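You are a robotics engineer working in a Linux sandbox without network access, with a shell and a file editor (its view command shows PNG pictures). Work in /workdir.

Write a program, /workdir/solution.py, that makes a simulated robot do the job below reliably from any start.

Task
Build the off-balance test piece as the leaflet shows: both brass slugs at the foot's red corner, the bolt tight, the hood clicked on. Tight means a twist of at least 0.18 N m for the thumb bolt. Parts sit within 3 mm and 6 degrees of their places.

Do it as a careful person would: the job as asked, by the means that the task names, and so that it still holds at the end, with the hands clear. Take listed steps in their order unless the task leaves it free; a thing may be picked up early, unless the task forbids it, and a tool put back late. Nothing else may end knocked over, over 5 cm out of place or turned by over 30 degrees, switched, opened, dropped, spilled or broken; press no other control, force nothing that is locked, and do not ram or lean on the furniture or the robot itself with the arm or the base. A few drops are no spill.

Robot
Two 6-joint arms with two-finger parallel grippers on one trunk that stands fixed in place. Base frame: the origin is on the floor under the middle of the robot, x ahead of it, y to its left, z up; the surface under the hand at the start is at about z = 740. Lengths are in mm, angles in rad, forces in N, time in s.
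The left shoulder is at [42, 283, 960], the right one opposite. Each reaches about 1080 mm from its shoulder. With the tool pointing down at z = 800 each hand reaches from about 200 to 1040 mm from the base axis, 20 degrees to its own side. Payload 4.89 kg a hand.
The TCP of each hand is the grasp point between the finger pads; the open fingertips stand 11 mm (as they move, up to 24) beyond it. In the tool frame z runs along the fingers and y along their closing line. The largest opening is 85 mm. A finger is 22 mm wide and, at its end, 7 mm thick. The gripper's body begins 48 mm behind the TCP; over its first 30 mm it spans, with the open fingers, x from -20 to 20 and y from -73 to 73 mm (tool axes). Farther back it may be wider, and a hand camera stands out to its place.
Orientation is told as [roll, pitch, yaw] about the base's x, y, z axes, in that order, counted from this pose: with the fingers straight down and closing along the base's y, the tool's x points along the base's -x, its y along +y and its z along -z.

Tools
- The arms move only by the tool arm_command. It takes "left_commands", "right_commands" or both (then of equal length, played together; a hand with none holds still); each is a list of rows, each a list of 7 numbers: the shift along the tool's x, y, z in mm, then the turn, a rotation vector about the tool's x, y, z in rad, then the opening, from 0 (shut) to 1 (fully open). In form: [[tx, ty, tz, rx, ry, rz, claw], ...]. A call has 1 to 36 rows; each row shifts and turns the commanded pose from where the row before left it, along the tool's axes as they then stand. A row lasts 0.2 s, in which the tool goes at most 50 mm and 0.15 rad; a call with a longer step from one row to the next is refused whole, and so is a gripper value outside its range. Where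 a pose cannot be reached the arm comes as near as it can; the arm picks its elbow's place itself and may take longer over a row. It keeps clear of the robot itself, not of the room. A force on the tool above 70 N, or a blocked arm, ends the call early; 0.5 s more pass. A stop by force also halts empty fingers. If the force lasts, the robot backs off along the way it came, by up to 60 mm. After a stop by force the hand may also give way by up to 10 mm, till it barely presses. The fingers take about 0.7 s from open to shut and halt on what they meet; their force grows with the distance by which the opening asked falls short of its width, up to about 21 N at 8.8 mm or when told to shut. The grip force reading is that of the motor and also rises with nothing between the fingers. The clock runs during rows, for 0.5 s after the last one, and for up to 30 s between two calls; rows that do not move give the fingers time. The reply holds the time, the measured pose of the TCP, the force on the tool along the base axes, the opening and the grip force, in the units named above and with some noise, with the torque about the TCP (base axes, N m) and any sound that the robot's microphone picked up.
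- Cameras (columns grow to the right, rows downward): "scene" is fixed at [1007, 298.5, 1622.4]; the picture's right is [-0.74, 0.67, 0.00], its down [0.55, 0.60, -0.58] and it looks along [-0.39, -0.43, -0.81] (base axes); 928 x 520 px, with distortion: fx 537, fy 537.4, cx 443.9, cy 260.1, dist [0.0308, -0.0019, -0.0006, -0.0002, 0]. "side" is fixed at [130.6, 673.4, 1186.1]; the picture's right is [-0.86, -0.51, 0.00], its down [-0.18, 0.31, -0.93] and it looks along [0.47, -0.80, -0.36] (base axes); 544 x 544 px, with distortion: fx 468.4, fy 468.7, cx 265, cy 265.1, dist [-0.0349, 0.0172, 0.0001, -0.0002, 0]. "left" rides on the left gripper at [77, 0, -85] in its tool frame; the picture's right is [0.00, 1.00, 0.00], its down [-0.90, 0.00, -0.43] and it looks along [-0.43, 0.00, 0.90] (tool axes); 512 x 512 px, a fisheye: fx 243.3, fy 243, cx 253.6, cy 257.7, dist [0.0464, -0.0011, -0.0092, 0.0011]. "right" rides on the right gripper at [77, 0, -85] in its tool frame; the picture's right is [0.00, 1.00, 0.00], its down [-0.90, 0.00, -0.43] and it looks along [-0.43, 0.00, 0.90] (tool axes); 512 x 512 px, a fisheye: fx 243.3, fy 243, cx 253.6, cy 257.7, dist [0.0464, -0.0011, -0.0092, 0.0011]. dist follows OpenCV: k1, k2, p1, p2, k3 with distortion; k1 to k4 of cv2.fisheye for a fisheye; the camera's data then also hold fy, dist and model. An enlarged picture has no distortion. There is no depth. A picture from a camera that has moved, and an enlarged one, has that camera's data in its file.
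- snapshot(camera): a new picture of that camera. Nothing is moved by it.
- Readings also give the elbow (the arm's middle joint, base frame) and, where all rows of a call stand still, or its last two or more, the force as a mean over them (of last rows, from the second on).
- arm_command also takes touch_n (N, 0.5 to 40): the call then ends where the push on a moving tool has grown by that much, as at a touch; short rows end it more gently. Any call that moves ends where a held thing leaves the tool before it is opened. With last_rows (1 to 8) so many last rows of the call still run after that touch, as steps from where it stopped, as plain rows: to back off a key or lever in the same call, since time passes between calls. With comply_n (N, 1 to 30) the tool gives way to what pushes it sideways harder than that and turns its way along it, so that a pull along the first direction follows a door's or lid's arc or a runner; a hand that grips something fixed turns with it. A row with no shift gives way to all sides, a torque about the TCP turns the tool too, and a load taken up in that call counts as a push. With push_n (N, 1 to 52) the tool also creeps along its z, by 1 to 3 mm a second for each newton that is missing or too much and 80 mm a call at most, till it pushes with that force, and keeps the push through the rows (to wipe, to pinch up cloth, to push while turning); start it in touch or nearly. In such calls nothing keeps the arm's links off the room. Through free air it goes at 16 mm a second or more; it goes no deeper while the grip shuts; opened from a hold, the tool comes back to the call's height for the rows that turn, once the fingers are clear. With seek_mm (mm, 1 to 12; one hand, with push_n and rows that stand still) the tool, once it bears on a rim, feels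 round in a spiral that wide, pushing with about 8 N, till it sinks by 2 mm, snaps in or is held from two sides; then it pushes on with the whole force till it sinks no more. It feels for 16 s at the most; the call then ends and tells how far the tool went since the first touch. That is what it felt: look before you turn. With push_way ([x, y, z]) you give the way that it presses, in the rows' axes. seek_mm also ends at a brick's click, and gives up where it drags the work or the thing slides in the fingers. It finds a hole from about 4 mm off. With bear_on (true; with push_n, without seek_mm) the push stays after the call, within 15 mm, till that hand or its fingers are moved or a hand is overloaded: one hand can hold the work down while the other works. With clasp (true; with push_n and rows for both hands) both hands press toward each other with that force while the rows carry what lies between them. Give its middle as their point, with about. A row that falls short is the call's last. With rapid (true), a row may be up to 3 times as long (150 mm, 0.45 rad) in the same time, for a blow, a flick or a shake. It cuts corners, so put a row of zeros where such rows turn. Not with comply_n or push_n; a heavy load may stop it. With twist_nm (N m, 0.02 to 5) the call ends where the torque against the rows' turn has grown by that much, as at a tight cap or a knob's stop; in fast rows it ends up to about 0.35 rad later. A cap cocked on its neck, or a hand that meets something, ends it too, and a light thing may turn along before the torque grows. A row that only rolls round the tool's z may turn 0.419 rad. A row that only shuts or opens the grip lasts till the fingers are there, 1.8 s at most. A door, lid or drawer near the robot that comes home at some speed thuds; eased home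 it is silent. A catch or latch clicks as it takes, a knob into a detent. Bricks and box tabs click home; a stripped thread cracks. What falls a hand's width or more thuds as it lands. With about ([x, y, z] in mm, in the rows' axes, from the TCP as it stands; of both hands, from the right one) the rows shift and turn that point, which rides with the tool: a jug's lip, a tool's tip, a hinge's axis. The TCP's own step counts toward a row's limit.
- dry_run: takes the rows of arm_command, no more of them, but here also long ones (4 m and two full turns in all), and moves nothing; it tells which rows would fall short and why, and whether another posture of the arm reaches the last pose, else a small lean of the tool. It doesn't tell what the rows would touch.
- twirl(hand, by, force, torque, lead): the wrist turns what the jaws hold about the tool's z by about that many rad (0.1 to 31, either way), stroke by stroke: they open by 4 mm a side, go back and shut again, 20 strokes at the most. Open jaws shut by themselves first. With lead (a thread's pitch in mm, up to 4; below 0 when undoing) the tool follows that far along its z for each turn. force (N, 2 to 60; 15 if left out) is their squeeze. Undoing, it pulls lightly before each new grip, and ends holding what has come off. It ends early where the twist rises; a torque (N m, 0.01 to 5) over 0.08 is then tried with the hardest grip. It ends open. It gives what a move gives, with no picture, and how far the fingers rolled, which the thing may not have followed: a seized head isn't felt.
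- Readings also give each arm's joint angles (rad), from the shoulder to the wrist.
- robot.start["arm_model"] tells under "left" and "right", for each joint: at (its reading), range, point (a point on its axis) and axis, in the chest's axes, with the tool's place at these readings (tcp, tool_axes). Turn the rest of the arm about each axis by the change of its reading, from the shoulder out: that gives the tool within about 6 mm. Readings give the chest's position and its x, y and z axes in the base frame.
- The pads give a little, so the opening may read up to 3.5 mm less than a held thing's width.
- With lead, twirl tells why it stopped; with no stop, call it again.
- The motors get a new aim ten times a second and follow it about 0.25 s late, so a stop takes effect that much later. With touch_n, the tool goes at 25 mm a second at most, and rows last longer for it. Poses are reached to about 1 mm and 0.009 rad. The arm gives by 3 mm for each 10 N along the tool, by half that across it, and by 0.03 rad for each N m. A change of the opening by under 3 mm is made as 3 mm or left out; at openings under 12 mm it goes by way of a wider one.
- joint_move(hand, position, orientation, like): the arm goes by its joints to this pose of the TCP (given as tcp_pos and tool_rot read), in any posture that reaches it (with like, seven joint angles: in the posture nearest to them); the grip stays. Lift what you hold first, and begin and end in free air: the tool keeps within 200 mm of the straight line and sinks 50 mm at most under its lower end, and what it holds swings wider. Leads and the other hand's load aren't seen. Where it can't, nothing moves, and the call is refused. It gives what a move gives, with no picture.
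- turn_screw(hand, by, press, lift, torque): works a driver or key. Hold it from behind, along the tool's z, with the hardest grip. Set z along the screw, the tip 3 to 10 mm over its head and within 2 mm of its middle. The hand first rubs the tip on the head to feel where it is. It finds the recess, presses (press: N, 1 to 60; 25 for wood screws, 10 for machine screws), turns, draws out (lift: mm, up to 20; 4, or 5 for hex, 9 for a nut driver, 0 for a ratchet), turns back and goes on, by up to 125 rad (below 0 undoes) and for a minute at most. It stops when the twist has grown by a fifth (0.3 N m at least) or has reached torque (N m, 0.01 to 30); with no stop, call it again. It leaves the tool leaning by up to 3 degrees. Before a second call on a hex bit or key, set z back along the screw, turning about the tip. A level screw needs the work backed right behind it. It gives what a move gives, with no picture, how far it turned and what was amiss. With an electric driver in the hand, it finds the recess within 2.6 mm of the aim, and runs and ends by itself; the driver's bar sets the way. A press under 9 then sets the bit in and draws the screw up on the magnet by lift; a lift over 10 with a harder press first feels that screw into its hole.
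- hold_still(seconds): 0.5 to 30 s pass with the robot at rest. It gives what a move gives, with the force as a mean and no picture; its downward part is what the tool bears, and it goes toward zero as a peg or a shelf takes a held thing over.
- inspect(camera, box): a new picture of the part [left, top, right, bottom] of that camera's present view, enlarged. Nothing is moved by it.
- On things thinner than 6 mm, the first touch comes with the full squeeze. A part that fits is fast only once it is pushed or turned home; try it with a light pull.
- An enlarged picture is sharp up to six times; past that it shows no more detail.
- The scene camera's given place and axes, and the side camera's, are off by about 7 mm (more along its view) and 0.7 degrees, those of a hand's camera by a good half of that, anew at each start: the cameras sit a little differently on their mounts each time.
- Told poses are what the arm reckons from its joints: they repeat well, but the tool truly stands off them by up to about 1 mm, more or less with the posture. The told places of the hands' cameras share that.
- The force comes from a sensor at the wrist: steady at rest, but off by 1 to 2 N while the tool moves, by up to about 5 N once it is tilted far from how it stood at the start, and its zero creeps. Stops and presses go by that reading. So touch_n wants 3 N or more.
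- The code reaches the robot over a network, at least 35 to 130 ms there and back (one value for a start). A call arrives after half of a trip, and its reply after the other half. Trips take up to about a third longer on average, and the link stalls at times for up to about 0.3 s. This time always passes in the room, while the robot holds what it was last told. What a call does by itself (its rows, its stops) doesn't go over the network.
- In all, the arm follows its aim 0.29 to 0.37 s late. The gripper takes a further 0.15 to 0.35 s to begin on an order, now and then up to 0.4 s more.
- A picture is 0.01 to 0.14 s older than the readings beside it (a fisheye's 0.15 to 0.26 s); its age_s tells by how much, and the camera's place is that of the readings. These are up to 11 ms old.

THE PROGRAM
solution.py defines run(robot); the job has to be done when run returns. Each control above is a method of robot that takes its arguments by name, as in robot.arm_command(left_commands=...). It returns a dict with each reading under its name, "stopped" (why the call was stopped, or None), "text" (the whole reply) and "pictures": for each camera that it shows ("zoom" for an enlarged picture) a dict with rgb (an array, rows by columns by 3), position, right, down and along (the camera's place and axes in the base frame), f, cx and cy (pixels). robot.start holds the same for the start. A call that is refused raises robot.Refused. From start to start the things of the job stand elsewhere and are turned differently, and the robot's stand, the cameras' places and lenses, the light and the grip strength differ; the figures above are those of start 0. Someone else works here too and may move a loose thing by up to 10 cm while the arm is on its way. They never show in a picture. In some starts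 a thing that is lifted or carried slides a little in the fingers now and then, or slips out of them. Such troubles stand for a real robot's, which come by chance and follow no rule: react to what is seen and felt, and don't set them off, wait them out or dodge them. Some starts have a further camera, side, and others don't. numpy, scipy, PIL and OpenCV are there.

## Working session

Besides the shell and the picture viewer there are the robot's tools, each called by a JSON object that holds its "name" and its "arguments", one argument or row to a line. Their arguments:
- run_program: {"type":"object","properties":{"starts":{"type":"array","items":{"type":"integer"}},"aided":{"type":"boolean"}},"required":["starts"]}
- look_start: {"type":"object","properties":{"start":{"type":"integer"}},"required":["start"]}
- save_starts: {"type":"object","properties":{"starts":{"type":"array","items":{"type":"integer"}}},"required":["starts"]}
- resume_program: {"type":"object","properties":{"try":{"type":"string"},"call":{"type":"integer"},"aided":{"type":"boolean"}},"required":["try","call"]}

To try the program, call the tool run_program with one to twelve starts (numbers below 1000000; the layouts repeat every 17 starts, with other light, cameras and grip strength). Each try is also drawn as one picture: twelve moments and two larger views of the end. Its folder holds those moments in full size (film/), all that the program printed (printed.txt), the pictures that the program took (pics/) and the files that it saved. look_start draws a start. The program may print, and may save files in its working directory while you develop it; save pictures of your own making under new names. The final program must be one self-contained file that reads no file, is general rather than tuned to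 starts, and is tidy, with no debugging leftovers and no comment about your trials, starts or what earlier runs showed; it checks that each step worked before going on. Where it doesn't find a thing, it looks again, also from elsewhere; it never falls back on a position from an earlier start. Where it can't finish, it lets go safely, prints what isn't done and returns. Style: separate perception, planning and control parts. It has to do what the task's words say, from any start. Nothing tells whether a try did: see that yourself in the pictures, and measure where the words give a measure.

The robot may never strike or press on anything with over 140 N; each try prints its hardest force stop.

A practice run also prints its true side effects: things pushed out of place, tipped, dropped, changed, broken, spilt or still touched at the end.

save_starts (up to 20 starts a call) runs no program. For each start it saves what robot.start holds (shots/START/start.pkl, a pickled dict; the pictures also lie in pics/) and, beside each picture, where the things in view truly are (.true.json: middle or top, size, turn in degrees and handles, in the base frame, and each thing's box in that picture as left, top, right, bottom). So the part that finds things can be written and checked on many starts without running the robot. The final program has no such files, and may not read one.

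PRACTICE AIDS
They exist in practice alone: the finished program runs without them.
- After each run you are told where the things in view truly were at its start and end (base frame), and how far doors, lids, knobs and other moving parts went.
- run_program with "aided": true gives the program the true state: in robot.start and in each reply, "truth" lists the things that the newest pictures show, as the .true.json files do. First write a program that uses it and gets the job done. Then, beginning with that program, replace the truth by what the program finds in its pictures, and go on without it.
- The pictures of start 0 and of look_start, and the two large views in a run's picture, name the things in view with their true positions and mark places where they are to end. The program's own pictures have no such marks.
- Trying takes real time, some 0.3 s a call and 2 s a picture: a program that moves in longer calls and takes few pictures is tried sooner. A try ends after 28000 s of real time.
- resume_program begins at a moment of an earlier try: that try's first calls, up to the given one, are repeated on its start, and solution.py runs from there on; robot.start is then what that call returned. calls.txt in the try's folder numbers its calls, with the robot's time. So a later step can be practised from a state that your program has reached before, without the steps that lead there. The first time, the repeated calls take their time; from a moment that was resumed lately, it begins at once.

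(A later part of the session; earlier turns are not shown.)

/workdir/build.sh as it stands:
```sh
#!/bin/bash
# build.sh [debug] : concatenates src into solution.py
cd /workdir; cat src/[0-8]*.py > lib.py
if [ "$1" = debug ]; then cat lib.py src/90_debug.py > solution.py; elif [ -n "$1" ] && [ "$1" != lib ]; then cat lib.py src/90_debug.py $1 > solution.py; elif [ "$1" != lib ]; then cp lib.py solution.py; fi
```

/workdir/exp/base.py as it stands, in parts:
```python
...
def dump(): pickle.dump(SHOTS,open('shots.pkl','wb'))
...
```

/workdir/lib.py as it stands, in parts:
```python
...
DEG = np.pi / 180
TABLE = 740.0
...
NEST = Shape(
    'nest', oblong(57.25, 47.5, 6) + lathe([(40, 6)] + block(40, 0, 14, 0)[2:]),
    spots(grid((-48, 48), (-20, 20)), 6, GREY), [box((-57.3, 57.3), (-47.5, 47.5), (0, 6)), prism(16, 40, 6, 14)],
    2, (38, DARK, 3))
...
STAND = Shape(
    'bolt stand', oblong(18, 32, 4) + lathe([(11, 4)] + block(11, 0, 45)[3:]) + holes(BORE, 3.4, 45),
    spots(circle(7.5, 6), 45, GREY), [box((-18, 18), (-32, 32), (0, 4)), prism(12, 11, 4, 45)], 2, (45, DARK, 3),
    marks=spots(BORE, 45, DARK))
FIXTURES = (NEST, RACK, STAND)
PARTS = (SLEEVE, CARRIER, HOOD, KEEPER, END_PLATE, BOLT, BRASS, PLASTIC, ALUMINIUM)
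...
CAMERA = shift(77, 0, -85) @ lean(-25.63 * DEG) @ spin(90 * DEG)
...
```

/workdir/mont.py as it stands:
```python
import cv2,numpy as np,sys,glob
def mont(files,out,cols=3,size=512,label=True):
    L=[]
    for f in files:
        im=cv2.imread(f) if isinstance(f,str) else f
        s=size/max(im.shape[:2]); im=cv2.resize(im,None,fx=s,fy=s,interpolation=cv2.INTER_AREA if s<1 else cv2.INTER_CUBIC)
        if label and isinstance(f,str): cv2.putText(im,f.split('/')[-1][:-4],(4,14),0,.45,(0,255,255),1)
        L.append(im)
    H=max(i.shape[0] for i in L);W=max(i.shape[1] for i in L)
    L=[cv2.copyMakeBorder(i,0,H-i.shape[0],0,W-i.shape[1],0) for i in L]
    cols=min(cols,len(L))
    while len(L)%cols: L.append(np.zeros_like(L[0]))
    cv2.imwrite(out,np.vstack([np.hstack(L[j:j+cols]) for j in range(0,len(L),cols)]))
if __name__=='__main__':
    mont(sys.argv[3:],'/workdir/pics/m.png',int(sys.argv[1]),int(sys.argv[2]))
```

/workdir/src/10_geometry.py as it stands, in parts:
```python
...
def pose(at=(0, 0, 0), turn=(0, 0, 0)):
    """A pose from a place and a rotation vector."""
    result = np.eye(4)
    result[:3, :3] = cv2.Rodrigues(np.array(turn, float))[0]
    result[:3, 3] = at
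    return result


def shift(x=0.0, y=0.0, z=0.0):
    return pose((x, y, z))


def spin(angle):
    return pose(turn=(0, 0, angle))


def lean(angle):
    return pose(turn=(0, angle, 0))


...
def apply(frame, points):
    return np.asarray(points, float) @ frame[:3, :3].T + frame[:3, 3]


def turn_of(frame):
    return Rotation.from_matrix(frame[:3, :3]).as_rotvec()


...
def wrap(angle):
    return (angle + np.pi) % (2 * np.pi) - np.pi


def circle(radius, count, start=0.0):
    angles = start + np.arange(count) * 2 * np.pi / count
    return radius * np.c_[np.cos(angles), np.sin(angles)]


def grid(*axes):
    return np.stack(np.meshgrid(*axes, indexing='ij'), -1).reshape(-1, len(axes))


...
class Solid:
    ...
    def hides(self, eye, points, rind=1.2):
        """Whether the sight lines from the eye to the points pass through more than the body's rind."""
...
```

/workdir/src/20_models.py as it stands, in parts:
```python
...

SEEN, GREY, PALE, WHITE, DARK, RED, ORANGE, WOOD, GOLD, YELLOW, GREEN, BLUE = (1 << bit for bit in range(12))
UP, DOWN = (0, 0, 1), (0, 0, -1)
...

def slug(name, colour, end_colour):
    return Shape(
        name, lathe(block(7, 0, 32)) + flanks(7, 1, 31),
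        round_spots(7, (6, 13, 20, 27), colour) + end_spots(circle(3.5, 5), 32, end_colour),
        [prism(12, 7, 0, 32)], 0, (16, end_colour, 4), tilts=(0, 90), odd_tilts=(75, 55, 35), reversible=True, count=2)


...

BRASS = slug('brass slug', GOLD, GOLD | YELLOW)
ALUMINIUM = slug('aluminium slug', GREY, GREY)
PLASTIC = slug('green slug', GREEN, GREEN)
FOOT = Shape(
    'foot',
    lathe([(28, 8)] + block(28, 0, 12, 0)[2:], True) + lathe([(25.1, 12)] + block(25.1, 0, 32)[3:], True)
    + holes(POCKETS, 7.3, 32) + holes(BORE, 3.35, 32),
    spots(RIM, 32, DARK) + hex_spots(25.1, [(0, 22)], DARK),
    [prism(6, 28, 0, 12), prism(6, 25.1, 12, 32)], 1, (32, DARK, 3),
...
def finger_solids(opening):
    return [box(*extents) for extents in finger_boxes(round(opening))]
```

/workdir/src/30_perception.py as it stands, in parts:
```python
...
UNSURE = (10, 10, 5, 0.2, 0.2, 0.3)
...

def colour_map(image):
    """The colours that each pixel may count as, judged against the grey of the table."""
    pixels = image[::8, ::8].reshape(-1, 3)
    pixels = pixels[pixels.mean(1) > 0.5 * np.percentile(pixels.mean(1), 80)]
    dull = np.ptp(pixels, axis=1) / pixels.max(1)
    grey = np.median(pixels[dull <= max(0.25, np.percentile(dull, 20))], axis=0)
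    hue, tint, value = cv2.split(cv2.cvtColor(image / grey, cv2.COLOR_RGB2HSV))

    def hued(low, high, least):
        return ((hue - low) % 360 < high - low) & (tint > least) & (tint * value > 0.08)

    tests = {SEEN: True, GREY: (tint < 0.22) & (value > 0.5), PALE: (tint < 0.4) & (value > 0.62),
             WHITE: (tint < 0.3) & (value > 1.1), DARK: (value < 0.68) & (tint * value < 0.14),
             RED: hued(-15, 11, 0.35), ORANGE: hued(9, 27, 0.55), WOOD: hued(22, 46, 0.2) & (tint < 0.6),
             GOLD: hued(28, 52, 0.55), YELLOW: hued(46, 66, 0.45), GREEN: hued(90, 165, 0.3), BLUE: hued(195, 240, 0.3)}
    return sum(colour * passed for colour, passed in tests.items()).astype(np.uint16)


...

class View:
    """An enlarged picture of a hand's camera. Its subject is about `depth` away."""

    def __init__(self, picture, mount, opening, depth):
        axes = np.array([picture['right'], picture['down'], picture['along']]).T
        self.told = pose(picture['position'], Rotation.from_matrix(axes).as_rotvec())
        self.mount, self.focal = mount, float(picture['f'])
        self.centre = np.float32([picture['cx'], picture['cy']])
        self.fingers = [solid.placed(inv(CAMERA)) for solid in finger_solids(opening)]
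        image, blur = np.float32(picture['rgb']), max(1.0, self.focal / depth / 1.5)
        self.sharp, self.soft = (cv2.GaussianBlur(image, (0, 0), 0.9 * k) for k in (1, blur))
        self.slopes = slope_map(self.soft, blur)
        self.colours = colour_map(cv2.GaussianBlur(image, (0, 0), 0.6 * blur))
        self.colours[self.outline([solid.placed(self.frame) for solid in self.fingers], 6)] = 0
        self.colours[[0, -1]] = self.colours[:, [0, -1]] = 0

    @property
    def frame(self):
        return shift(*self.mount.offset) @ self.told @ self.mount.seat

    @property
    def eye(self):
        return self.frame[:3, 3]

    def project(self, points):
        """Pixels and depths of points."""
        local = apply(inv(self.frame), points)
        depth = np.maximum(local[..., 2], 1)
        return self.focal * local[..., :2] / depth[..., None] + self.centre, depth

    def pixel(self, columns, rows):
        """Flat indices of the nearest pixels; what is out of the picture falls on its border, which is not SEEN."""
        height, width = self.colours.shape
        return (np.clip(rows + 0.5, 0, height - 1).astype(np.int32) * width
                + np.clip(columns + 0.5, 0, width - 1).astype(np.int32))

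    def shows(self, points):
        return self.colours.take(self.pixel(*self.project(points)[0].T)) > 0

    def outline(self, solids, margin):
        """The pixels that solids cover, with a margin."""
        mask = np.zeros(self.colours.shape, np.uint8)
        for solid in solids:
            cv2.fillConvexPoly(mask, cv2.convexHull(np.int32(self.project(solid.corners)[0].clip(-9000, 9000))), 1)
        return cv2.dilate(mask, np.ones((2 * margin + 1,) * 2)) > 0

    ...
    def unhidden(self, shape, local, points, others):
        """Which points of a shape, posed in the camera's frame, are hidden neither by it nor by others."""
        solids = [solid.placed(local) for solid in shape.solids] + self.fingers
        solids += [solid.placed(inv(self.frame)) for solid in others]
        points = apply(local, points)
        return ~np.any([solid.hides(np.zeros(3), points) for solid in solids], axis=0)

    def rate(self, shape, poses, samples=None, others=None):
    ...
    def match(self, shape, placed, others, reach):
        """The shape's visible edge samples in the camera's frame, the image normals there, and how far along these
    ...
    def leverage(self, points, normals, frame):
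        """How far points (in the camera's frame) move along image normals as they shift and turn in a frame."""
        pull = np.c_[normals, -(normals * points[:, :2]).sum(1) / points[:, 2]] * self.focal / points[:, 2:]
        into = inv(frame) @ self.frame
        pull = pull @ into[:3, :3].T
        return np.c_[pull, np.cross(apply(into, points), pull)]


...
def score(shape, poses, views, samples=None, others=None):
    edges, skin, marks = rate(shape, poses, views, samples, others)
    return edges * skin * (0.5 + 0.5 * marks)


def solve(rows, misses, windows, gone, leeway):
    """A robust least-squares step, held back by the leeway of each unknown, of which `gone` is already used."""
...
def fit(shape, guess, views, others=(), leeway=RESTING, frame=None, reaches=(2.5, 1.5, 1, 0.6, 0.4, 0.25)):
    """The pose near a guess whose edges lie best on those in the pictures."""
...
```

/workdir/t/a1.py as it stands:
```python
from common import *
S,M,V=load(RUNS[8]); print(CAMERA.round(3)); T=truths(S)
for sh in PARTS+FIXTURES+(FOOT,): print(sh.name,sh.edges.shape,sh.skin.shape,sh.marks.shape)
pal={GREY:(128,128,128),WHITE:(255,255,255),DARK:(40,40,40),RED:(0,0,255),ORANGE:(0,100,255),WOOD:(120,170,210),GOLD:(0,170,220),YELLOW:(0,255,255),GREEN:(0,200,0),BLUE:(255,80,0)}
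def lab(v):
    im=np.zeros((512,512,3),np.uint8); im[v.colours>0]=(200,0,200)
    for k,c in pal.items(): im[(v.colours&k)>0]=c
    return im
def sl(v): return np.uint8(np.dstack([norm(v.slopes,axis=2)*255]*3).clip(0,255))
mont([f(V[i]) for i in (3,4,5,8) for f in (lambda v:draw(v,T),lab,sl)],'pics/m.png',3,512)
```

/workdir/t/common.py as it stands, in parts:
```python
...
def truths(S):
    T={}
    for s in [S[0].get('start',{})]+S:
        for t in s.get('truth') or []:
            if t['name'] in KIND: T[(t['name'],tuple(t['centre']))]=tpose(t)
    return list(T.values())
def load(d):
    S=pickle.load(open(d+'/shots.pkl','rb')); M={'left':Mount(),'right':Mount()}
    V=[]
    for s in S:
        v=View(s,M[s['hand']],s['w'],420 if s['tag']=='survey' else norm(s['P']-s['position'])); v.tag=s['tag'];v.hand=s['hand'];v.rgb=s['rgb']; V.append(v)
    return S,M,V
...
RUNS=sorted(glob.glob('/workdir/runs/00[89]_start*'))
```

View /workdir/pics/m.png

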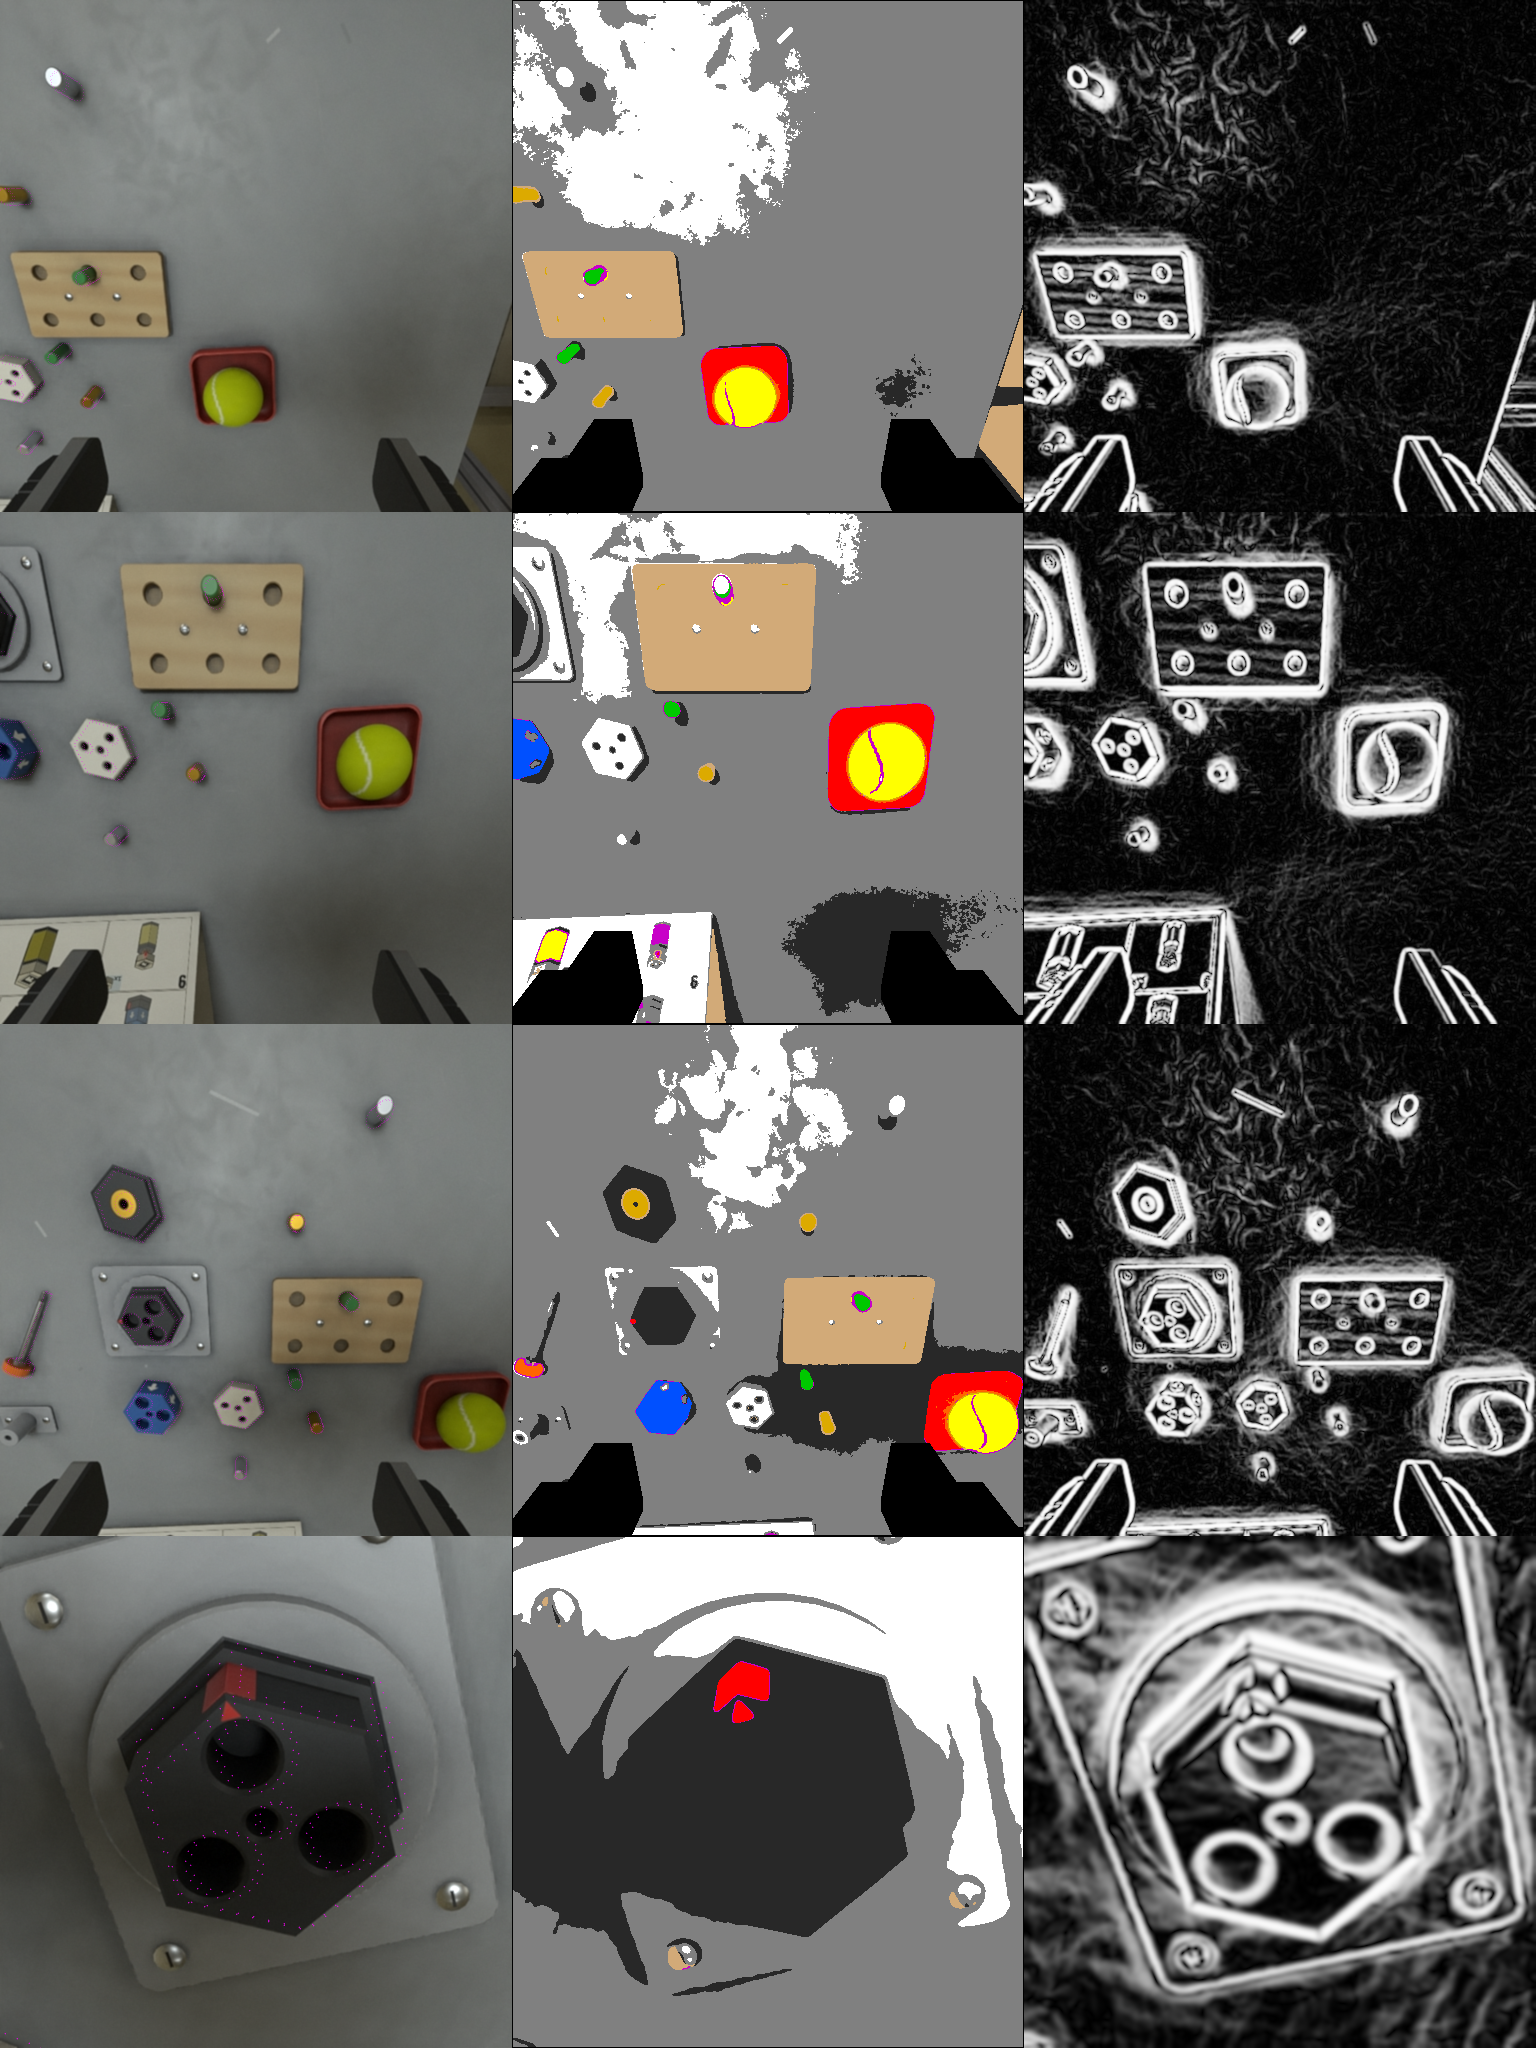

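```bash
cd /workdir && python - <<'E'
import re
p='src/30_perception.py'; s=open(p).read()
a=s.index('def colour_map'); b=s.index('class View:')
s=s[:a]+'''def colour_map(image, scale):
    """The colours that each pixel may count as, judged against the table round it. The scale is in pixels per mm."""
    small = cv2.resize(image, (64, 64), interpolation=cv2.INTER_AREA)
    dullness = np.ptp(small, axis=2) / (small.max(2) + 1)
    plain = (dullness <= max(0.25, np.percentile(dullness, 20))) & (small.mean(2) > 0.5 * np.percentile(small.mean(2), 70))
    grey = np.median(small[plain] if plain.any() else small.reshape(-1, 3), axis=0) + 1
    light = np.uint8(np.where(plain, 100 * (small / grey).mean(2), 100).clip(40, 250))
    light = cv2.medianBlur(np.pad(light, 32, 'reflect'), min(63, int(9 * scale) * 2 + 1))[32:-32, 32:-32]
    hue, tint, value = cv2.split(cv2.cvtColor(image / grey, cv2.COLOR_RGB2HSV))
    value = value / cv2.resize(np.float32(light) / 100, value.shape[::-1])

    def hued(low, high, least):
        return ((hue - low) % 360 < high - low) & (tint > least) & (tint * value > 0.08)

    tests = {SEEN: True, GREY: (tint < 0.22) & (value > 0.5), PALE: (tint < 0.4) & (value > 0.62),
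             WHITE: (tint < 0.3) & (value > 1.1), DARK: (value < 0.68) & (tint * value < 0.14),
             RED: hued(-15, 11, 0.35), ORANGE: hued(9, 27, 0.55), WOOD: hued(22, 46, 0.2) & (tint < 0.6),
             GOLD: hued(28, 52, 0.55), YELLOW: hued(46, 66, 0.45), GREEN: hued(90, 165, 0.2), BLUE: hued(195, 240, 0.3)}
    return sum(colour * passed for colour, passed in tests.items()).astype(np.uint16)


def edge_map(image, scale):
    """Near each crisp edge, a vector of length up to 1 with twice the angle of the edge's normal."""
    shrink = min(1.0, 1.4 / scale)
    small = cv2.GaussianBlur(cv2.resize(image, None, fx=shrink, fy=shrink, interpolation=cv2.INTER_AREA), (0, 0), 0.7)
    dx, dy = (cv2.Sobel(small, -1, *order, scale=1 / 8) for order in ((1, 0), (0, 1)))
    xx, yy, xy = (dx * dx).mean(2), (dy * dy).mean(2), (dx * dy).mean(2)
    steep, angle = np.sqrt(xx + yy), np.arctan2(2 * xy, xx - yy)
    rows, columns = np.float32(np.indices(steep.shape))

    def beside(step):
        return [cv2.remap(steep, columns + k * np.cos(angle / 2), rows + k * np.sin(angle / 2), cv2.INTER_LINEAR)
                for k in (-step, step)]

    crisp = np.maximum(steep - np.mean(beside(2.5), axis=0), 0) ** 2 * (steep >= np.max(beside(1), axis=0))
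    strength = crisp / (crisp + 0.7)
    vectors = cv2.GaussianBlur(np.dstack([np.cos(angle), np.sin(angle)]) * strength[..., None], (0, 0), 1.2) * 3.2
    return cv2.resize(vectors / np.maximum(norm(vectors, axis=2, keepdims=True), 1), image.shape[1::-1])


'''+s[b:]
a=s.index("        image, blur = "); b=s.index("        self.colours[self.outline")
s=s[:a]+'''        image, self.scale = np.float32(picture['rgb']), self.focal / depth
        self.sharp, self.soft = (cv2.GaussianBlur(image, (0, 0), blur) for blur in (0.9, max(0.9, 0.4 * self.scale)))
        self.slopes = edge_map(image, self.scale)
        self.colours = colour_map(cv2.GaussianBlur(image, (0, 0), 0.5 * self.scale), self.scale)
        self.colours[norm(self.slopes, axis=2) > 0.6] |= EDGE
'''+s[b:]
s+='''

class Relief:
    """Heights over the table's plane, on a grid."""
    CORNER, CELL, SHAPE = np.array([100.0, -900.0]), 2.0, (600, 900)

    def __init__(self, things=(), heights=None):
        self.heights = np.full(self.SHAPE, TABLE, np.float32) if heights is None else heights.copy()
        for thing in things:
            for solid in thing.solids:
                cover = cv2.fillConvexPoly(np.zeros(self.SHAPE, np.uint8), cv2.convexHull(self.cells(solid.corners)), 1)
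                self.heights[cover > 0] = np.maximum(self.heights[cover > 0], solid.corners[:, 2].max())

    def cells(self, points):
        """(column, row) of the cells under points."""
        return np.int32(((points[..., 1::-1] - self.CORNER[::-1]) / self.CELL).round().clip(0, np.array(self.SHAPE[::-1]) - 1))

    def under(self, points):
        cells = self.cells(points)
        return self.heights[cells[..., 1], cells[..., 0]]

    def grown(self, margin):
        disc = cv2.getStructuringElement(cv2.MORPH_ELLIPSE, (2 * round(margin / self.CELL) + 1,) * 2)
        return Relief(heights=cv2.dilate(self.heights, disc))

    def settle(self, shape, turn, places):
        """Poses of a shape, turned as given, that rests on this relief with its clue over each of the places."""
        offset = turn[:3, 2] * shape.clue[0]
        corners = apply(turn, shape.corners) - (*offset[:2], 0)
        corners = corners[corners[:, 2] < corners[:, 2].min() + (12 if turn[2, 2] ** 2 < 0.999 else 1)]
        poses = np.tile(turn, (len(places), 1, 1))
        poses[:, :2, 3] = places - offset[:2]
        poses[:, 2, 3] = (self.under(places[:, None] + 0.9 * corners[:, :2]) - corners[:, 2]).max(1)
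        return poses


def patch(middle, radius, pitch=2.0):
    offsets = grid(*[np.arange(-(radius // pitch), radius // pitch + 1) * pitch] * 2)
    return offsets[norm(offsets, axis=1) <= radius] + middle[:2]


def attitudes(shape, tilt):
    """The ways that a shape with this tilt can be turned, close enough together for the edge map."""
    level, lying = tilt in (0, 180), tilt == 90
    arm = norm(apply(lean(tilt * DEG), shape.corners - (0, 0, shape.clue[0]))[:, :2], axis=1).max()
    if level:
        span = 0 if shape.folds == 0 else 180 if shape.folds == 2 else 60
    else:
        span = 180 if lying and shape.reversible else 360
    headings = np.linspace(0, span * DEG, max(1, round(span * DEG * arm / 4)), endpoint=False)
    spins = (0,) if level or shape.folds == 0 else (30,) if lying else (0, 30)
    return [spin(heading) @ lean(tilt * DEG) @ spin(angle * DEG) for heading in headings for angle in spins]


def clued(shape, poses, views):
    """Which poses have the shape's telltale colour close by, in most of the pictures that show them."""
    z, colour, within = shape.clue
    points = poses[:, :3, 3] + z * poses[:, :3, 2]
    votes = np.zeros(len(poses))
    for view in views:
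        index = view.pixel(*view.project(points)[0].T)
        away = cv2.distanceTransform(np.uint8(view.colours & colour == 0), cv2.DIST_L2, 3).take(index)
        votes += np.where(away <= within * view.scale, 1.1, -1.0) * (view.colours.take(index) > 0)
    return votes > 0


def best_of(shape, poses, views, count, apart=8):
    """The few poses, some way apart, that agree best with the pictures."""
    for samples, keep in ((28, 3000), (110, 300)):
        poses = poses[np.argsort(-score(shape, poses, views, samples))[:keep]]
    best = []
    while len(poses) and len(best) < count:
        best.append(poses[0])
        poses = poses[norm((poses - poses[0])[:, :3] @ np.r_[shape.middle, 1], axis=1) > apart]
    return best


def refine(shape, guess, views, others):
    """A guess fitted to the pictures, with its corners and ends told apart, and its score."""
    def judge(placed):
        return score(shape, placed[None], views, others=others)[0]

    placed = fit(shape, guess, views, others)
    if shape.folds in (1, 3):
        turned = max((placed @ spin(k * 60 * DEG) for k in range(6 // shape.folds)), key=judge)
        placed = fit(shape, turned, views, others)
    leaning = fit(shape, placed, views, others, UNSURE)
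    return max((judge(placed), placed), (judge(leaning) - 0.05, leaning), key=lambda found: found[0])


def search(shape, views, places, tilts, floor, others, count):
    """The likeliest poses of a shape that rests on the floor over some of the places, as (score, pose), best first."""
    found = []
    for tilt in tilts:
        turns = attitudes(shape, tilt)
        likely = places[clued(shape, floor.settle(shape, turns[0], places), views)]
        if len(likely):
            poses = np.concatenate([floor.settle(shape, turn, likely) for turn in turns])
            found += [refine(shape, guess, views, others) for guess in best_of(shape, poses, views, count)]
    return sorted(found, key=lambda item: -item[0])


def calibrate(foot, sightings):
    """Corrects the hands' mounts so that all pictures show the foot in one place, and returns that pose.

    A sighting is a view with the pose that the foot seems to have in it."""
    mounts = list({id(view.mount): view.mount for view, _ in sightings}.values())
    targets = [view.project(apply(seeming, FOOT.corners))[0] for view, seeming in sightings]
    leeway = np.r_[30, 30, 0.01, 1e-4, 1e-4, 0.3, np.tile([4, 4, 4, 0.02, 0.02, 0.02, 0.7, 0.7, 1.5], len(mounts))]
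    gone = np.zeros(len(leeway))
    for reach in (None, None, None, 1.0, 0.6, 0.4, 0.25, 0.25):
        frame, rows = pose(foot[:3, 3]), []
        for (view, _), target in zip(sightings, targets):
            if reach:
                found = view.match(FOOT, foot, (), reach)
            else:
                corners = apply(foot, FOOT.corners)
                found = (np.tile(apply(inv(view.frame), corners), (2, 1)), np.repeat(np.eye(2), len(corners), axis=0),
                         (target - view.project(corners)[0]).T.ravel(), 6 * view.scale + 20 * (not gone.any()))
            if found:
                points, normals, misses, window = found
                row, first = np.zeros((len(misses), len(leeway))), 6 + 9 * [id(m) for m in mounts].index(id(view.mount))
                row[:, :6] = view.leverage(points, normals, frame)
                row[:, first:first + 6] = -view.leverage(points, normals, view.frame)
                row[:, first + 6:first + 9] = -row[:, :3]
                rows.append(np.c_[row, misses, np.full(len(misses), window)])
        rows = np.vstack(rows)
        step = solve(rows[:, :-2], rows[:, -2], rows[:, -1], gone, leeway)
        foot, gone = frame @ pose(step[:3], step[3:6]) @ inv(frame) @ foot, gone + step
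        for mount, change in zip(mounts, step[6:].reshape(-1, 9)):
            mount.seat, mount.offset = mount.seat @ pose(change[:3], change[3:6]), mount.offset + change[6:]
    return foot

'''
open(p,'w').write(s)
p='src/20_models.py'; s=open(p).read()
s=s.replace("SEEN, GREY, PALE, WHITE, DARK, RED, ORANGE, WOOD, GOLD, YELLOW, GREEN, BLUE = (1 << bit for bit in range(12))","SEEN, EDGE, GREY, PALE, WHITE, DARK, RED, ORANGE, WOOD, GOLD, YELLOW, GREEN, BLUE = (1 << bit for bit in range(13))")
s=s.replace("def slug(name, colour, end_colour):","def slug(name, colour, end_colour, clue):").replace("0, (16, end_colour, 4), tilts","0, (16, *clue), tilts")
s=s.replace("GOLD, GOLD | YELLOW)","GOLD, GOLD | YELLOW, (GOLD, 4))").replace("'aluminium slug', GREY, GREY)","'aluminium slug', GREY, GREY, (EDGE, 9))").replace("GREEN, GREEN)","GREEN, GREEN, (GREEN, 4))")
open(p,'w').write(s)
E
./build.sh lib; cat > t/a2.py <<'E'
from common import *
out={}
for d in RUNS:
    S,M,V=load(d); T=truths(S); ft=[t for s,t in T if s is FOOT][0]; t0=time.time()
    floor=Relief(heights=np.full(Relief.SHAPE,746,np.float32))
    places=grid(np.arange(300,1000,3.),np.arange(-600,600,3.))
    c=[]
    for v in V:
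        if v.tag=='survey': c+=search(FOOT,[v],places[v.shows(np.c_[places,778+0*places[:,0]])],(0,),floor,(),2)
    c.sort(key=lambda x:-x[0]); t1=time.time()
    wrong=max([s for s,p in c if norm(p[:3,3]-ft[:3,3])>25]+[0]); g=c[0][1]
    si=[];sc=[]
    for v in V:
        if v.shows(apply(g,FOOT.corners)).all():
            r=search(FOOT,[v],patch(g[:3,3],26,1.5),(0,),floor,(),1)
            if r:
                p=max((r[0][1]@spin(k*60*DEG) for k in range(6)),key=lambda p:p[:3,0]@g[:3,0]); sc.append(r[0][0]); si.append((v,p))
    f=calibrate(g,si); t2=time.time()
    print(d[-7:],'best %.2f wrong %.2f'%(c[0][0],wrong),'minsc %.2f n %d'%(min(sc),len(sc)),'err',f[:2,3]-ft[:2,3],'yaw %.1f'%(turn_of(f)[2]/DEG),*[np.r_[m.seat[:3,3],turn_of(m.seat)/DEG,m.offset].round(1) for m in M.values()],'t %.1f %.1f'%(t1-t0,t2-t1))
    out[d]=({k:(m.seat,m.offset) for k,m in M.items()},f)
pickle.dump(out,open('t/cal.pkl','wb'))
E
python t/a1.py >/dev/null; python t/a2.py
```

```text
start18 best 0.69 wrong 0.17 minsc 0.53 n 11 err [0.15 0.19] yaw -89.9 [-1.2  1.5 -9.2  0.1 -0.2  0.2  0.5  0.2  0.2] [ 1.5 -2.2 -2.9 -0.2  0.1  0.1 -0.5 -0.2  0.2] t 1.1 1.0
start19 best 0.72 wrong 0.16 minsc 0.51 n 9 err [ 0.11 -0.1 ] yaw -90.3 [-2.5 -4.1  5.9 -0.5  0.1  0.1  0.3 -0.1  0.4] [ 1.8 -2.   0.8  0.3 -0.6  0.4 -0.3  0.1  1.1] t 1.1 0.8
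start20 best 0.68 wrong 0.15 minsc 0.52 n 10 err [-0.3   0.36] yaw -89.7 [ 0.  -3.9 -8.6  0.2  0.2 -0.3 -0.3 -0.2 -0.1] [ 0.8  1.5  2.6 -0.1 -0.6 -0.1  0.3  0.2  0.4] t 1.1 0.9
start23 best 0.71 wrong 0.25 minsc 0.33 n 11 err [ 0.08 -0.11] yaw -90.1 [-0.6  1.7 -7.8 -0.5 -0.2 -0.2 -0.6 -0.4 -0.1] [ 4.2 -0.2  0.3 -0.4 -0.2  0.1  0.6  0.4  0.3] t 1.0 1.0
start29 best 0.66 wrong 0.18 minsc 0.48 n 10 err [ 0.48 -0.67] yaw -90.4 [-0.1 -2.   1.2 -0.5 -0.4  0.2  0.6  0.2 -0.2] [ 6.  -3.9  3.5  0.3 -0.4  0.3 -0.6 -0.2 -0.4] t 1.0 0.9
start31 best 0.68 wrong 0.15 minsc 0.49 n 11 err [-0.4  -0.45] yaw -90.1 [ 2.6  0.8 -7.  -0.1 -0.2  0.1 -0.1 -0.2 -0. ] [-0.2  1.7 -2.5 -0.2  0.1 -0.3  0.1  0.2  0.7] t 1.0 0.9
start21 best 0.72 wrong 0.23 minsc 0.55 n 14 err [1.   0.27] yaw -90.0 [ 2.9  4.  -0.6  0.1 -0.4  0.3  0.2  0.4 -0.5] [-1.2  3.8 -0.7  0.6 -0.6 -0.6 -0.2 -0.4  0.2] t 1.8 1.2
start22 best 0.71 wrong 0.15 minsc 0.36 n 12 err [ 0.07 -0.23] yaw -90.0 [-0.1  0.9 -2.9 -0.1  0.1  0.2 -0.  -0.7  0.6] [-0.2 -2.4 -3.8  0.  -0.4 -0.5  0.   0.7  0.1] t 1.7 1.0
start24 best 0.69 wrong 0.34 minsc 0.25 n 13 err [-0.63  0.17] yaw -90.2 [ 4.2 -1.8  4.6 -0.2 -0.4  0.1 -0.6 -0.1  0.8] [ 0.8 -1.6 12.1 -0.3  0.2  0.7  0.6  0.1 -0.8] t 1.8 1.2
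start25 best 0.68 wrong 0.16 minsc 0.48 n 12 err [0.43 0.19] yaw -89.9 [-0.8  1.   3.9  0.1 -0.3 -0.2  0.4  0.  -0. ] [ 3.4 -0.2  7.   0.4 -0.   0.1 -0.4 -0.  -0.6] t 1.7 1.1
start26 best 0.71 wrong 0.22 minsc 0.51 n 13 err [ 0.1  -0.62] yaw -89.9 [-0.7  2.1  0.7 -0.1 -0.1 -0.2  0.2 -0.5  0.9] [ 1.9  3.  -1.8 -0.2 -0.2  0.2 -0.2  0.5 -0.3] t 1.7 1.1
start27 best 0.67 wrong 0.29 minsc 0.54 n 13 err [-0.06  0.36] yaw -89.9 [-3.2  3.3  2.3 -0.  -0.1 -0.  -0.4  0.3  0.5] [-1.7  0.5 -1.9  0.2  0.   0.   0.4 -0.3  0.5] t 1.8 1.1
start28 best 0.73 wrong 0.23 minsc 0.50 n 12 err [-0.1   0.15] yaw -90.1 [-3.9 -1.2 -3.3  0.4 -0.4 -0.4 -0.2 -0.6  0.4] [ 4.7 -1.2 -6.3 -0.2 -0.3 -0.   0.2  0.6  0.8] t 1.8 1.1
start30 best 0.73 wrong 0.25 minsc 0.54 n 13 err [0.2  0.78] yaw -90.0 [ 1.7  1.8  1.5  0.1  0.4 -0.4  0.4  0.4  0.5] [ 2.5  2.3  2.6  0.4 -0.2 -0.1 -0.4 -0.4  0.4] t 1.7 1.1
start32 best 0.71 wrong 0.34 minsc 0.54 n 12 err [ 0.46 -0.19] yaw -90.3 [ 0.1 -0.9  0.2 -0.   0.2 -0.1  0.3  0.1  0.1] [-3.8 -2.2 -3.9  0.2  0.3  0.  -0.3 -0.1  0.3] t 1.7 1.0
start33 best 0.70 wrong 0.28 minsc 0.55 n 13 err [-0.27  0.21] yaw -89.9 [-0.1 -2.4 -7.2  0.2  0.1  0.2 -0.4 -0.2  0.4] [ 4.4  2.7 -2.9  0.2  0.2  0.1  0.4  0.2 -0.1] t 1.8 1.2
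start34 best 0.70 wrong 0.33 minsc 0.50 n 13 err [-0.27  0.15] yaw -90.1 [ 0.8 -0.8 -1.9 -0.2 -0.1 -0.4 -0.3  0.4 -0.3] [-4.3 -5.4  1.2  0.3  0.2  0.4  0.3 -0.4 -0.1] t 1.8 1.2
start46 best 0.75 wrong 0.33 minsc 0.49 n 12 err [-0.01  0.38] yaw -90.0 [  4.4   2.  -11.4   0.1  -0.4  -0.   -0.4   0.3  -0.3] [ 1.4  0.6 -4.5  0.1 -0.2  0.1  0.4 -0.3 -0.3] t 1.7 1.1
```

View /workdir/pics/m.png

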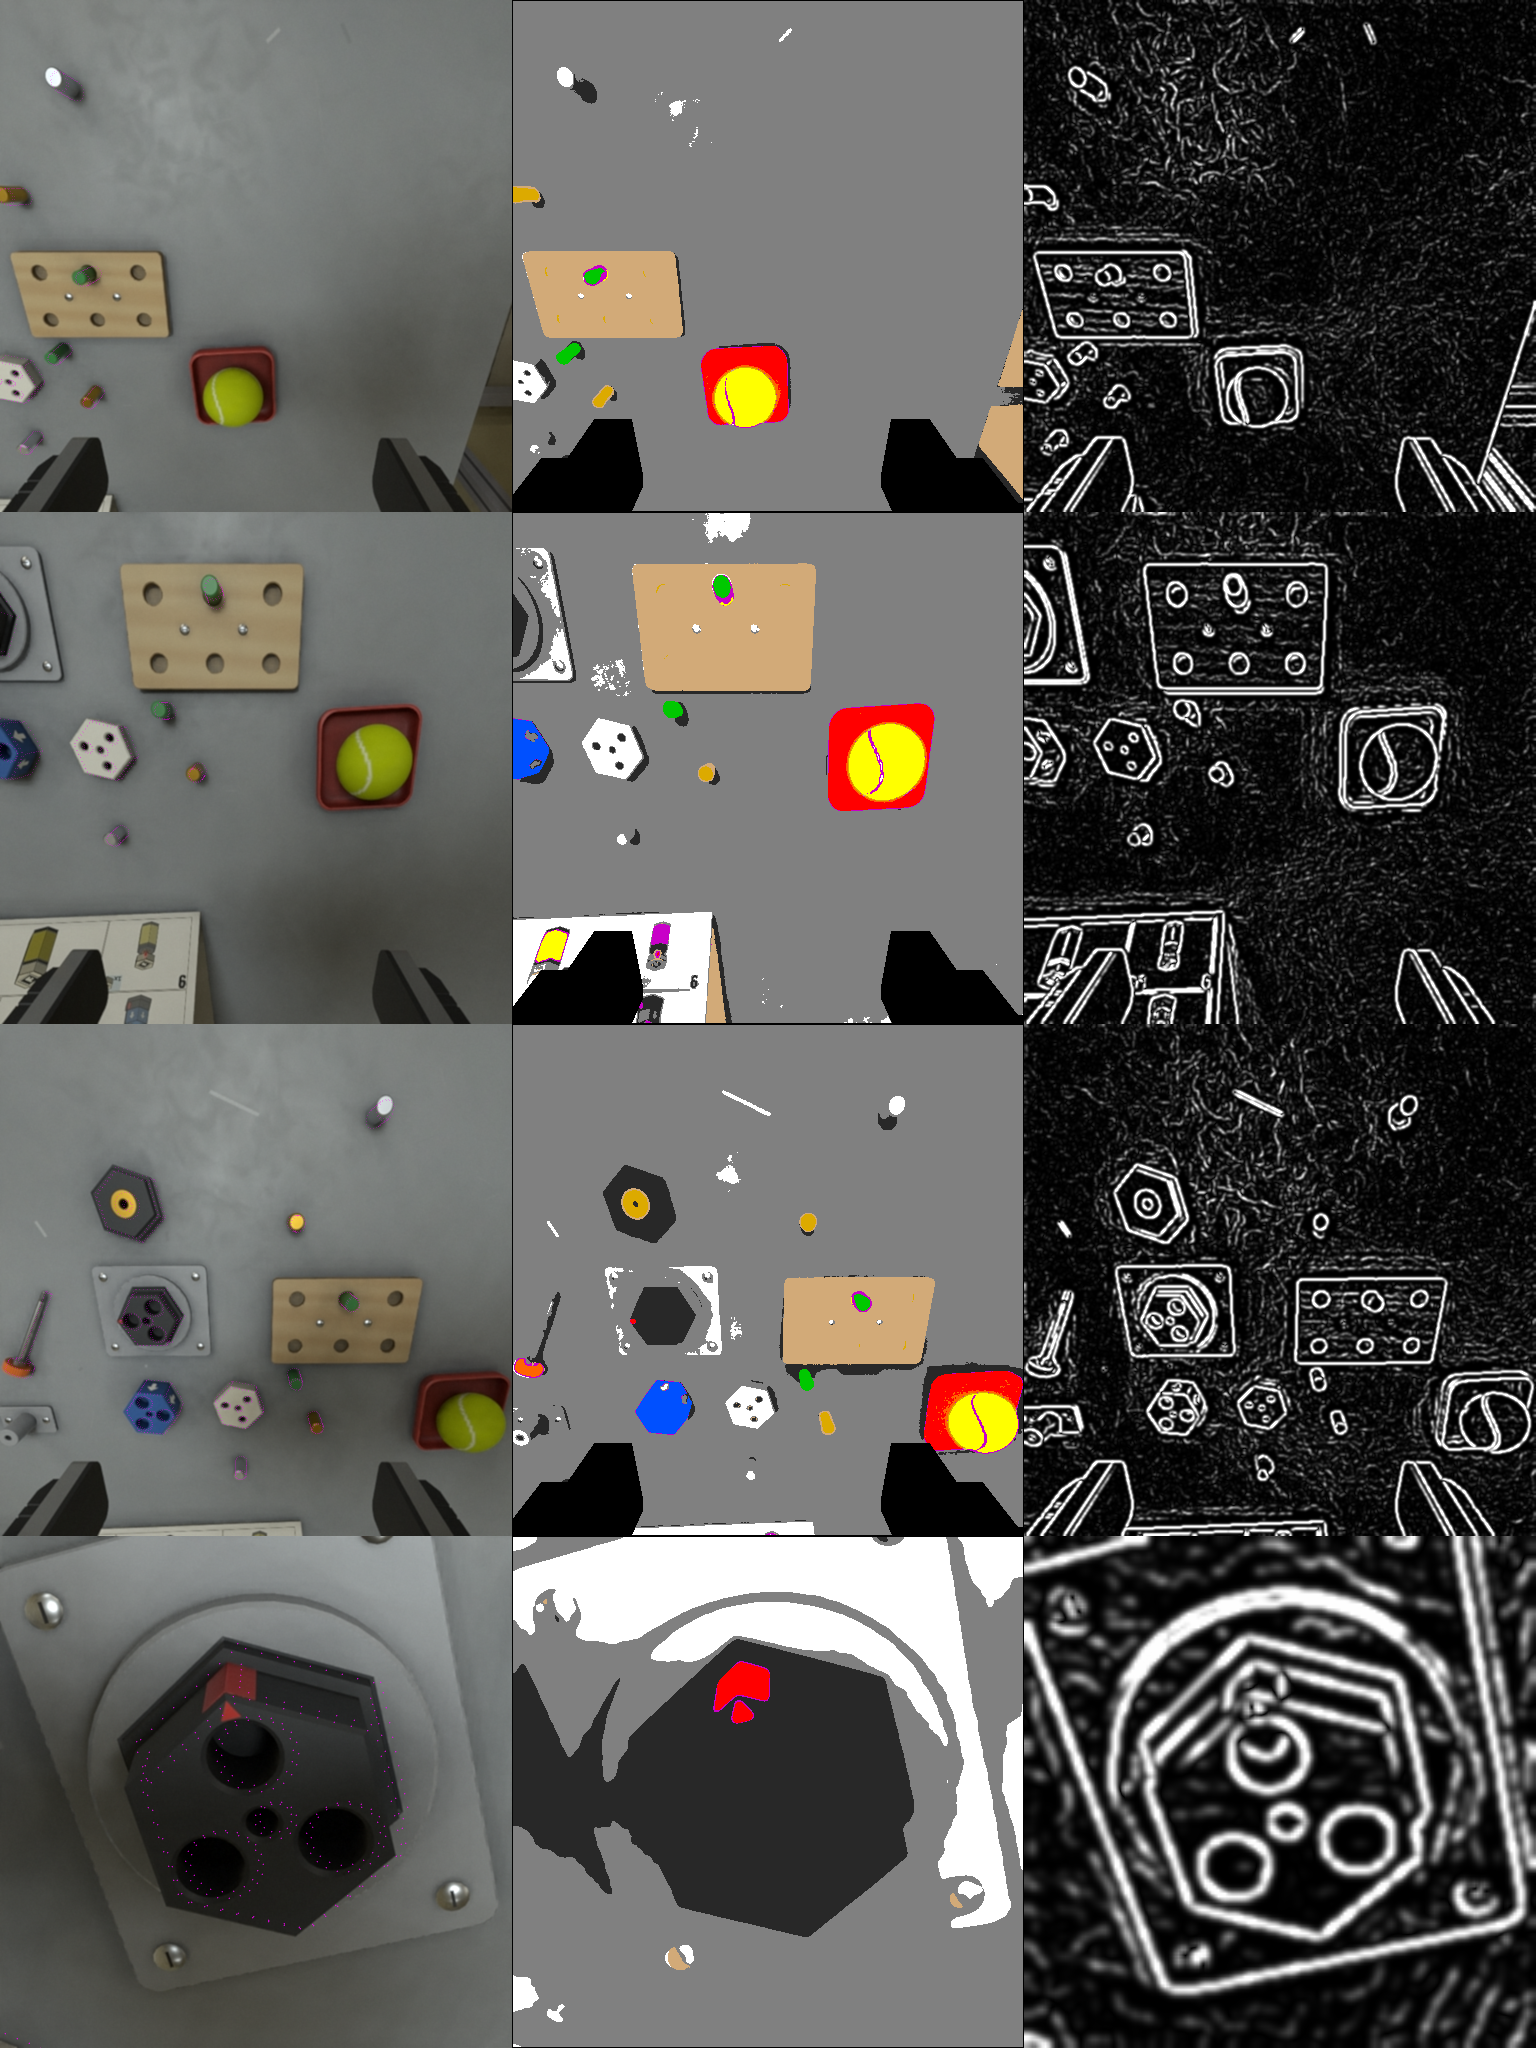

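```bash
cd /workdir && python - <<'E'
p='src/30_perception.py'; s=open(p).read()
s=s.replace("""        self.fingers = [solid.placed(inv(CAMERA)) for solid in finger_solids(opening)]
""","""        self.fingers = [solid.placed(self.told @ inv(CAMERA)) for solid in finger_solids(opening)]
""")
s=s.replace("""        self.colours[self.outline([solid.placed(self.frame) for solid in self.fingers], 6)] = 0
        self.colours[[0, -1]] = self.colours[:, [0, -1]] = 0
""","""        self.colours[[0, -1]] = self.colours[:, [0, -1]] = 0
        self.mask_fingers()

    def mask_fingers(self):
        self.colours[self.outline([solid.placed(shift(*self.mount.offset)) for solid in self.fingers], 3)] = 0
""")
s=s.replace("""        solids = [solid.placed(local) for solid in shape.solids] + self.fingers
        solids += [solid.placed(inv(self.frame)) for solid in others]
        points = apply(local, points)
        return ~np.any([solid.hides(np.zeros(3), points) for solid in solids], axis=0)
""","""        placed = self.frame @ local
        points, eye = apply(placed, points), self.eye
        solids = [solid.placed(placed) for solid in shape.solids] + self.fingers + list(others)
        return ~np.any([solid.hides(eye, points) for solid in solids], axis=0)
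""")
s=s.replace("[4, 4, 4, 0.02, 0.02, 0.02, 0.7, 0.7, 1.5]","[4, 4, 7, 0.012, 0.012, 0.012, 0.7, 0.7, 1.5]")
s=s.replace("strength = crisp / (crisp + 0.7)","strength = crisp / (crisp + 1.2)")
open(p,'w').write(s)
E
./build.sh lib; cat >> t/common.py <<'E'
def loadcal(d):
    S,M,V=load(d); c,f=pickle.load(open('/workdir/t/cal.pkl','rb'))[d]
    for k in M: M[k].seat,M[k].offset=c[k]
    for v in V: v.mask_fingers()
    return S,M,V,f
E
cat > t/a3.py <<'E'
from common import *
from dataclasses import dataclass
@dataclass(eq=False)
class Th:
    shape:object; pose:object
    @property
    def solids(s): return [x.placed(s.pose) for x in s.shape.solids]
places=grid(np.arange(280,1020,2.),np.arange(-680,680,2.))
rows={}
for d in RUNS[int(sys.argv[1]):int(sys.argv[2])]:
    S,M,V,f=loadcal(d); T=truths(S); V=[v for v in V if v.tag=='survey']
    things=[Th(FOOT,f)]; floor=Relief(); line=d[-7:]; t0=time.time()
    for sh in FIXTURES+PARTS:
        t1=time.time()
        others=[s for t in things for s in t.solids]
        pl=patch(f[:3,3],3) if sh is NEST else places
        r=search(sh,V,pl,sh.tilts,floor,others,sh.count+2)
        acc=[];rej=[]
        for s,p in r:
            m=apply(p,sh.middle)
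            if any(norm(m-apply(q,sh.middle))<12 for _,q in acc): continue
            tr=[t for k,t in T if k is sh and norm(apply(t,sh.middle)-m)<6]
            if (sh in FIXTURES and not acc) or tr:
                acc.append((s,p)); things.append(Th(sh,p))
                e=norm(apply(tr[0],sh.middle)-m) if tr else 0
                a=(norm(turn_of(inv(tr[0])@p)) if sh.folds==1 else abs(wrap(sh.folds*turn_of(inv(tr[0])@p)[2]))/sh.folds if sh.folds else np.arccos(min(1,abs(tr[0][:3,2]@p[:3,2]))))/DEG if tr else 0
                rows.setdefault(sh.name,[]).append((s,e,a))
                if e>1.8 or a>3: print('  off',d[-2:],sh.name,'%.2f %.1f mm %.1f deg'%(s,e,a),m)
            else: rej.append(s); rows.setdefault(sh.name+' false',[]).append((s,0,0))
        if len(acc)<sh.count: print('  MISSED',d[-2:],sh.name)
        line+=' | %s %s/%s %.1fs'%(sh.name[:3],','.join('%.2f'%s for s,_ in acc),'%.2f'%max(rej) if rej else '-',time.time()-t1) if len(sys.argv)>3 else ''
        if sh is STAND:
            floor=Relief(things[::-1])
            for t in things:
                for x,y,z in t.shape.sockets:
                    q=apply(t.pose,(x,y,z)); cv2.circle(floor.heights,tuple(map(int,floor.cells(q))),5,float(q[2]),-1)
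    if len(sys.argv)>3: print(line)
    pickle.dump([(t.shape.name,t.pose) for t in things],open('t/things%s.pkl'%d[-2:],'wb'))
print('time',time.time()-t0)
for k,v in rows.items():
    v=np.array(v); print('%-22s n %3d score min %.2f med %.2f max %.2f  err med %.2f max %.2f ang max %.1f'%(k,len(v),v[:,0].min(),np.median(v[:,0]),v[:,0].max(),np.median(v[:,1]),v[:,1].max(),v[:,2].max()))
E
export OMP_NUM_THREADS=1; python t/a2.py >/dev/null; python t/a3.py 7 9 v | head -5;  python t/a3.py 0 18
```

```text
  MISSED 22 aluminium slug
start22 | nes 0.71/- 0.3s | rac 0.81/0.34 5.3s | bol 0.70/0.13 2.5s | sle 0.68/- 1.2s | car 0.61/- 2.0s | hoo 0.75/0.05 10.6s | kee 0.61/0.12 2.6s | end 0.66/0.09 2.5s | bol 0.46/- 2.4s | bra 0.74,0.55/0.25 2.0s | gre 0.72,0.71/0.14 2.4s | alu 0.54/0.47 8.3s
  off 24 sleeve 0.68 1.8 mm 1.0 deg [ 580.29 -445.65  781.3 ]
  off 24 hood 0.64 2.1 mm 1.8 deg [ 417.73 -262.43  755.16]
  off 24 bolt 0.45 2.9 mm 0.9 deg [ 662.94 -237.96  748.77]
Still running in the background as job /tmp/bash_jobs.1000/1c2c1798a4f8 (pid 2209).
```

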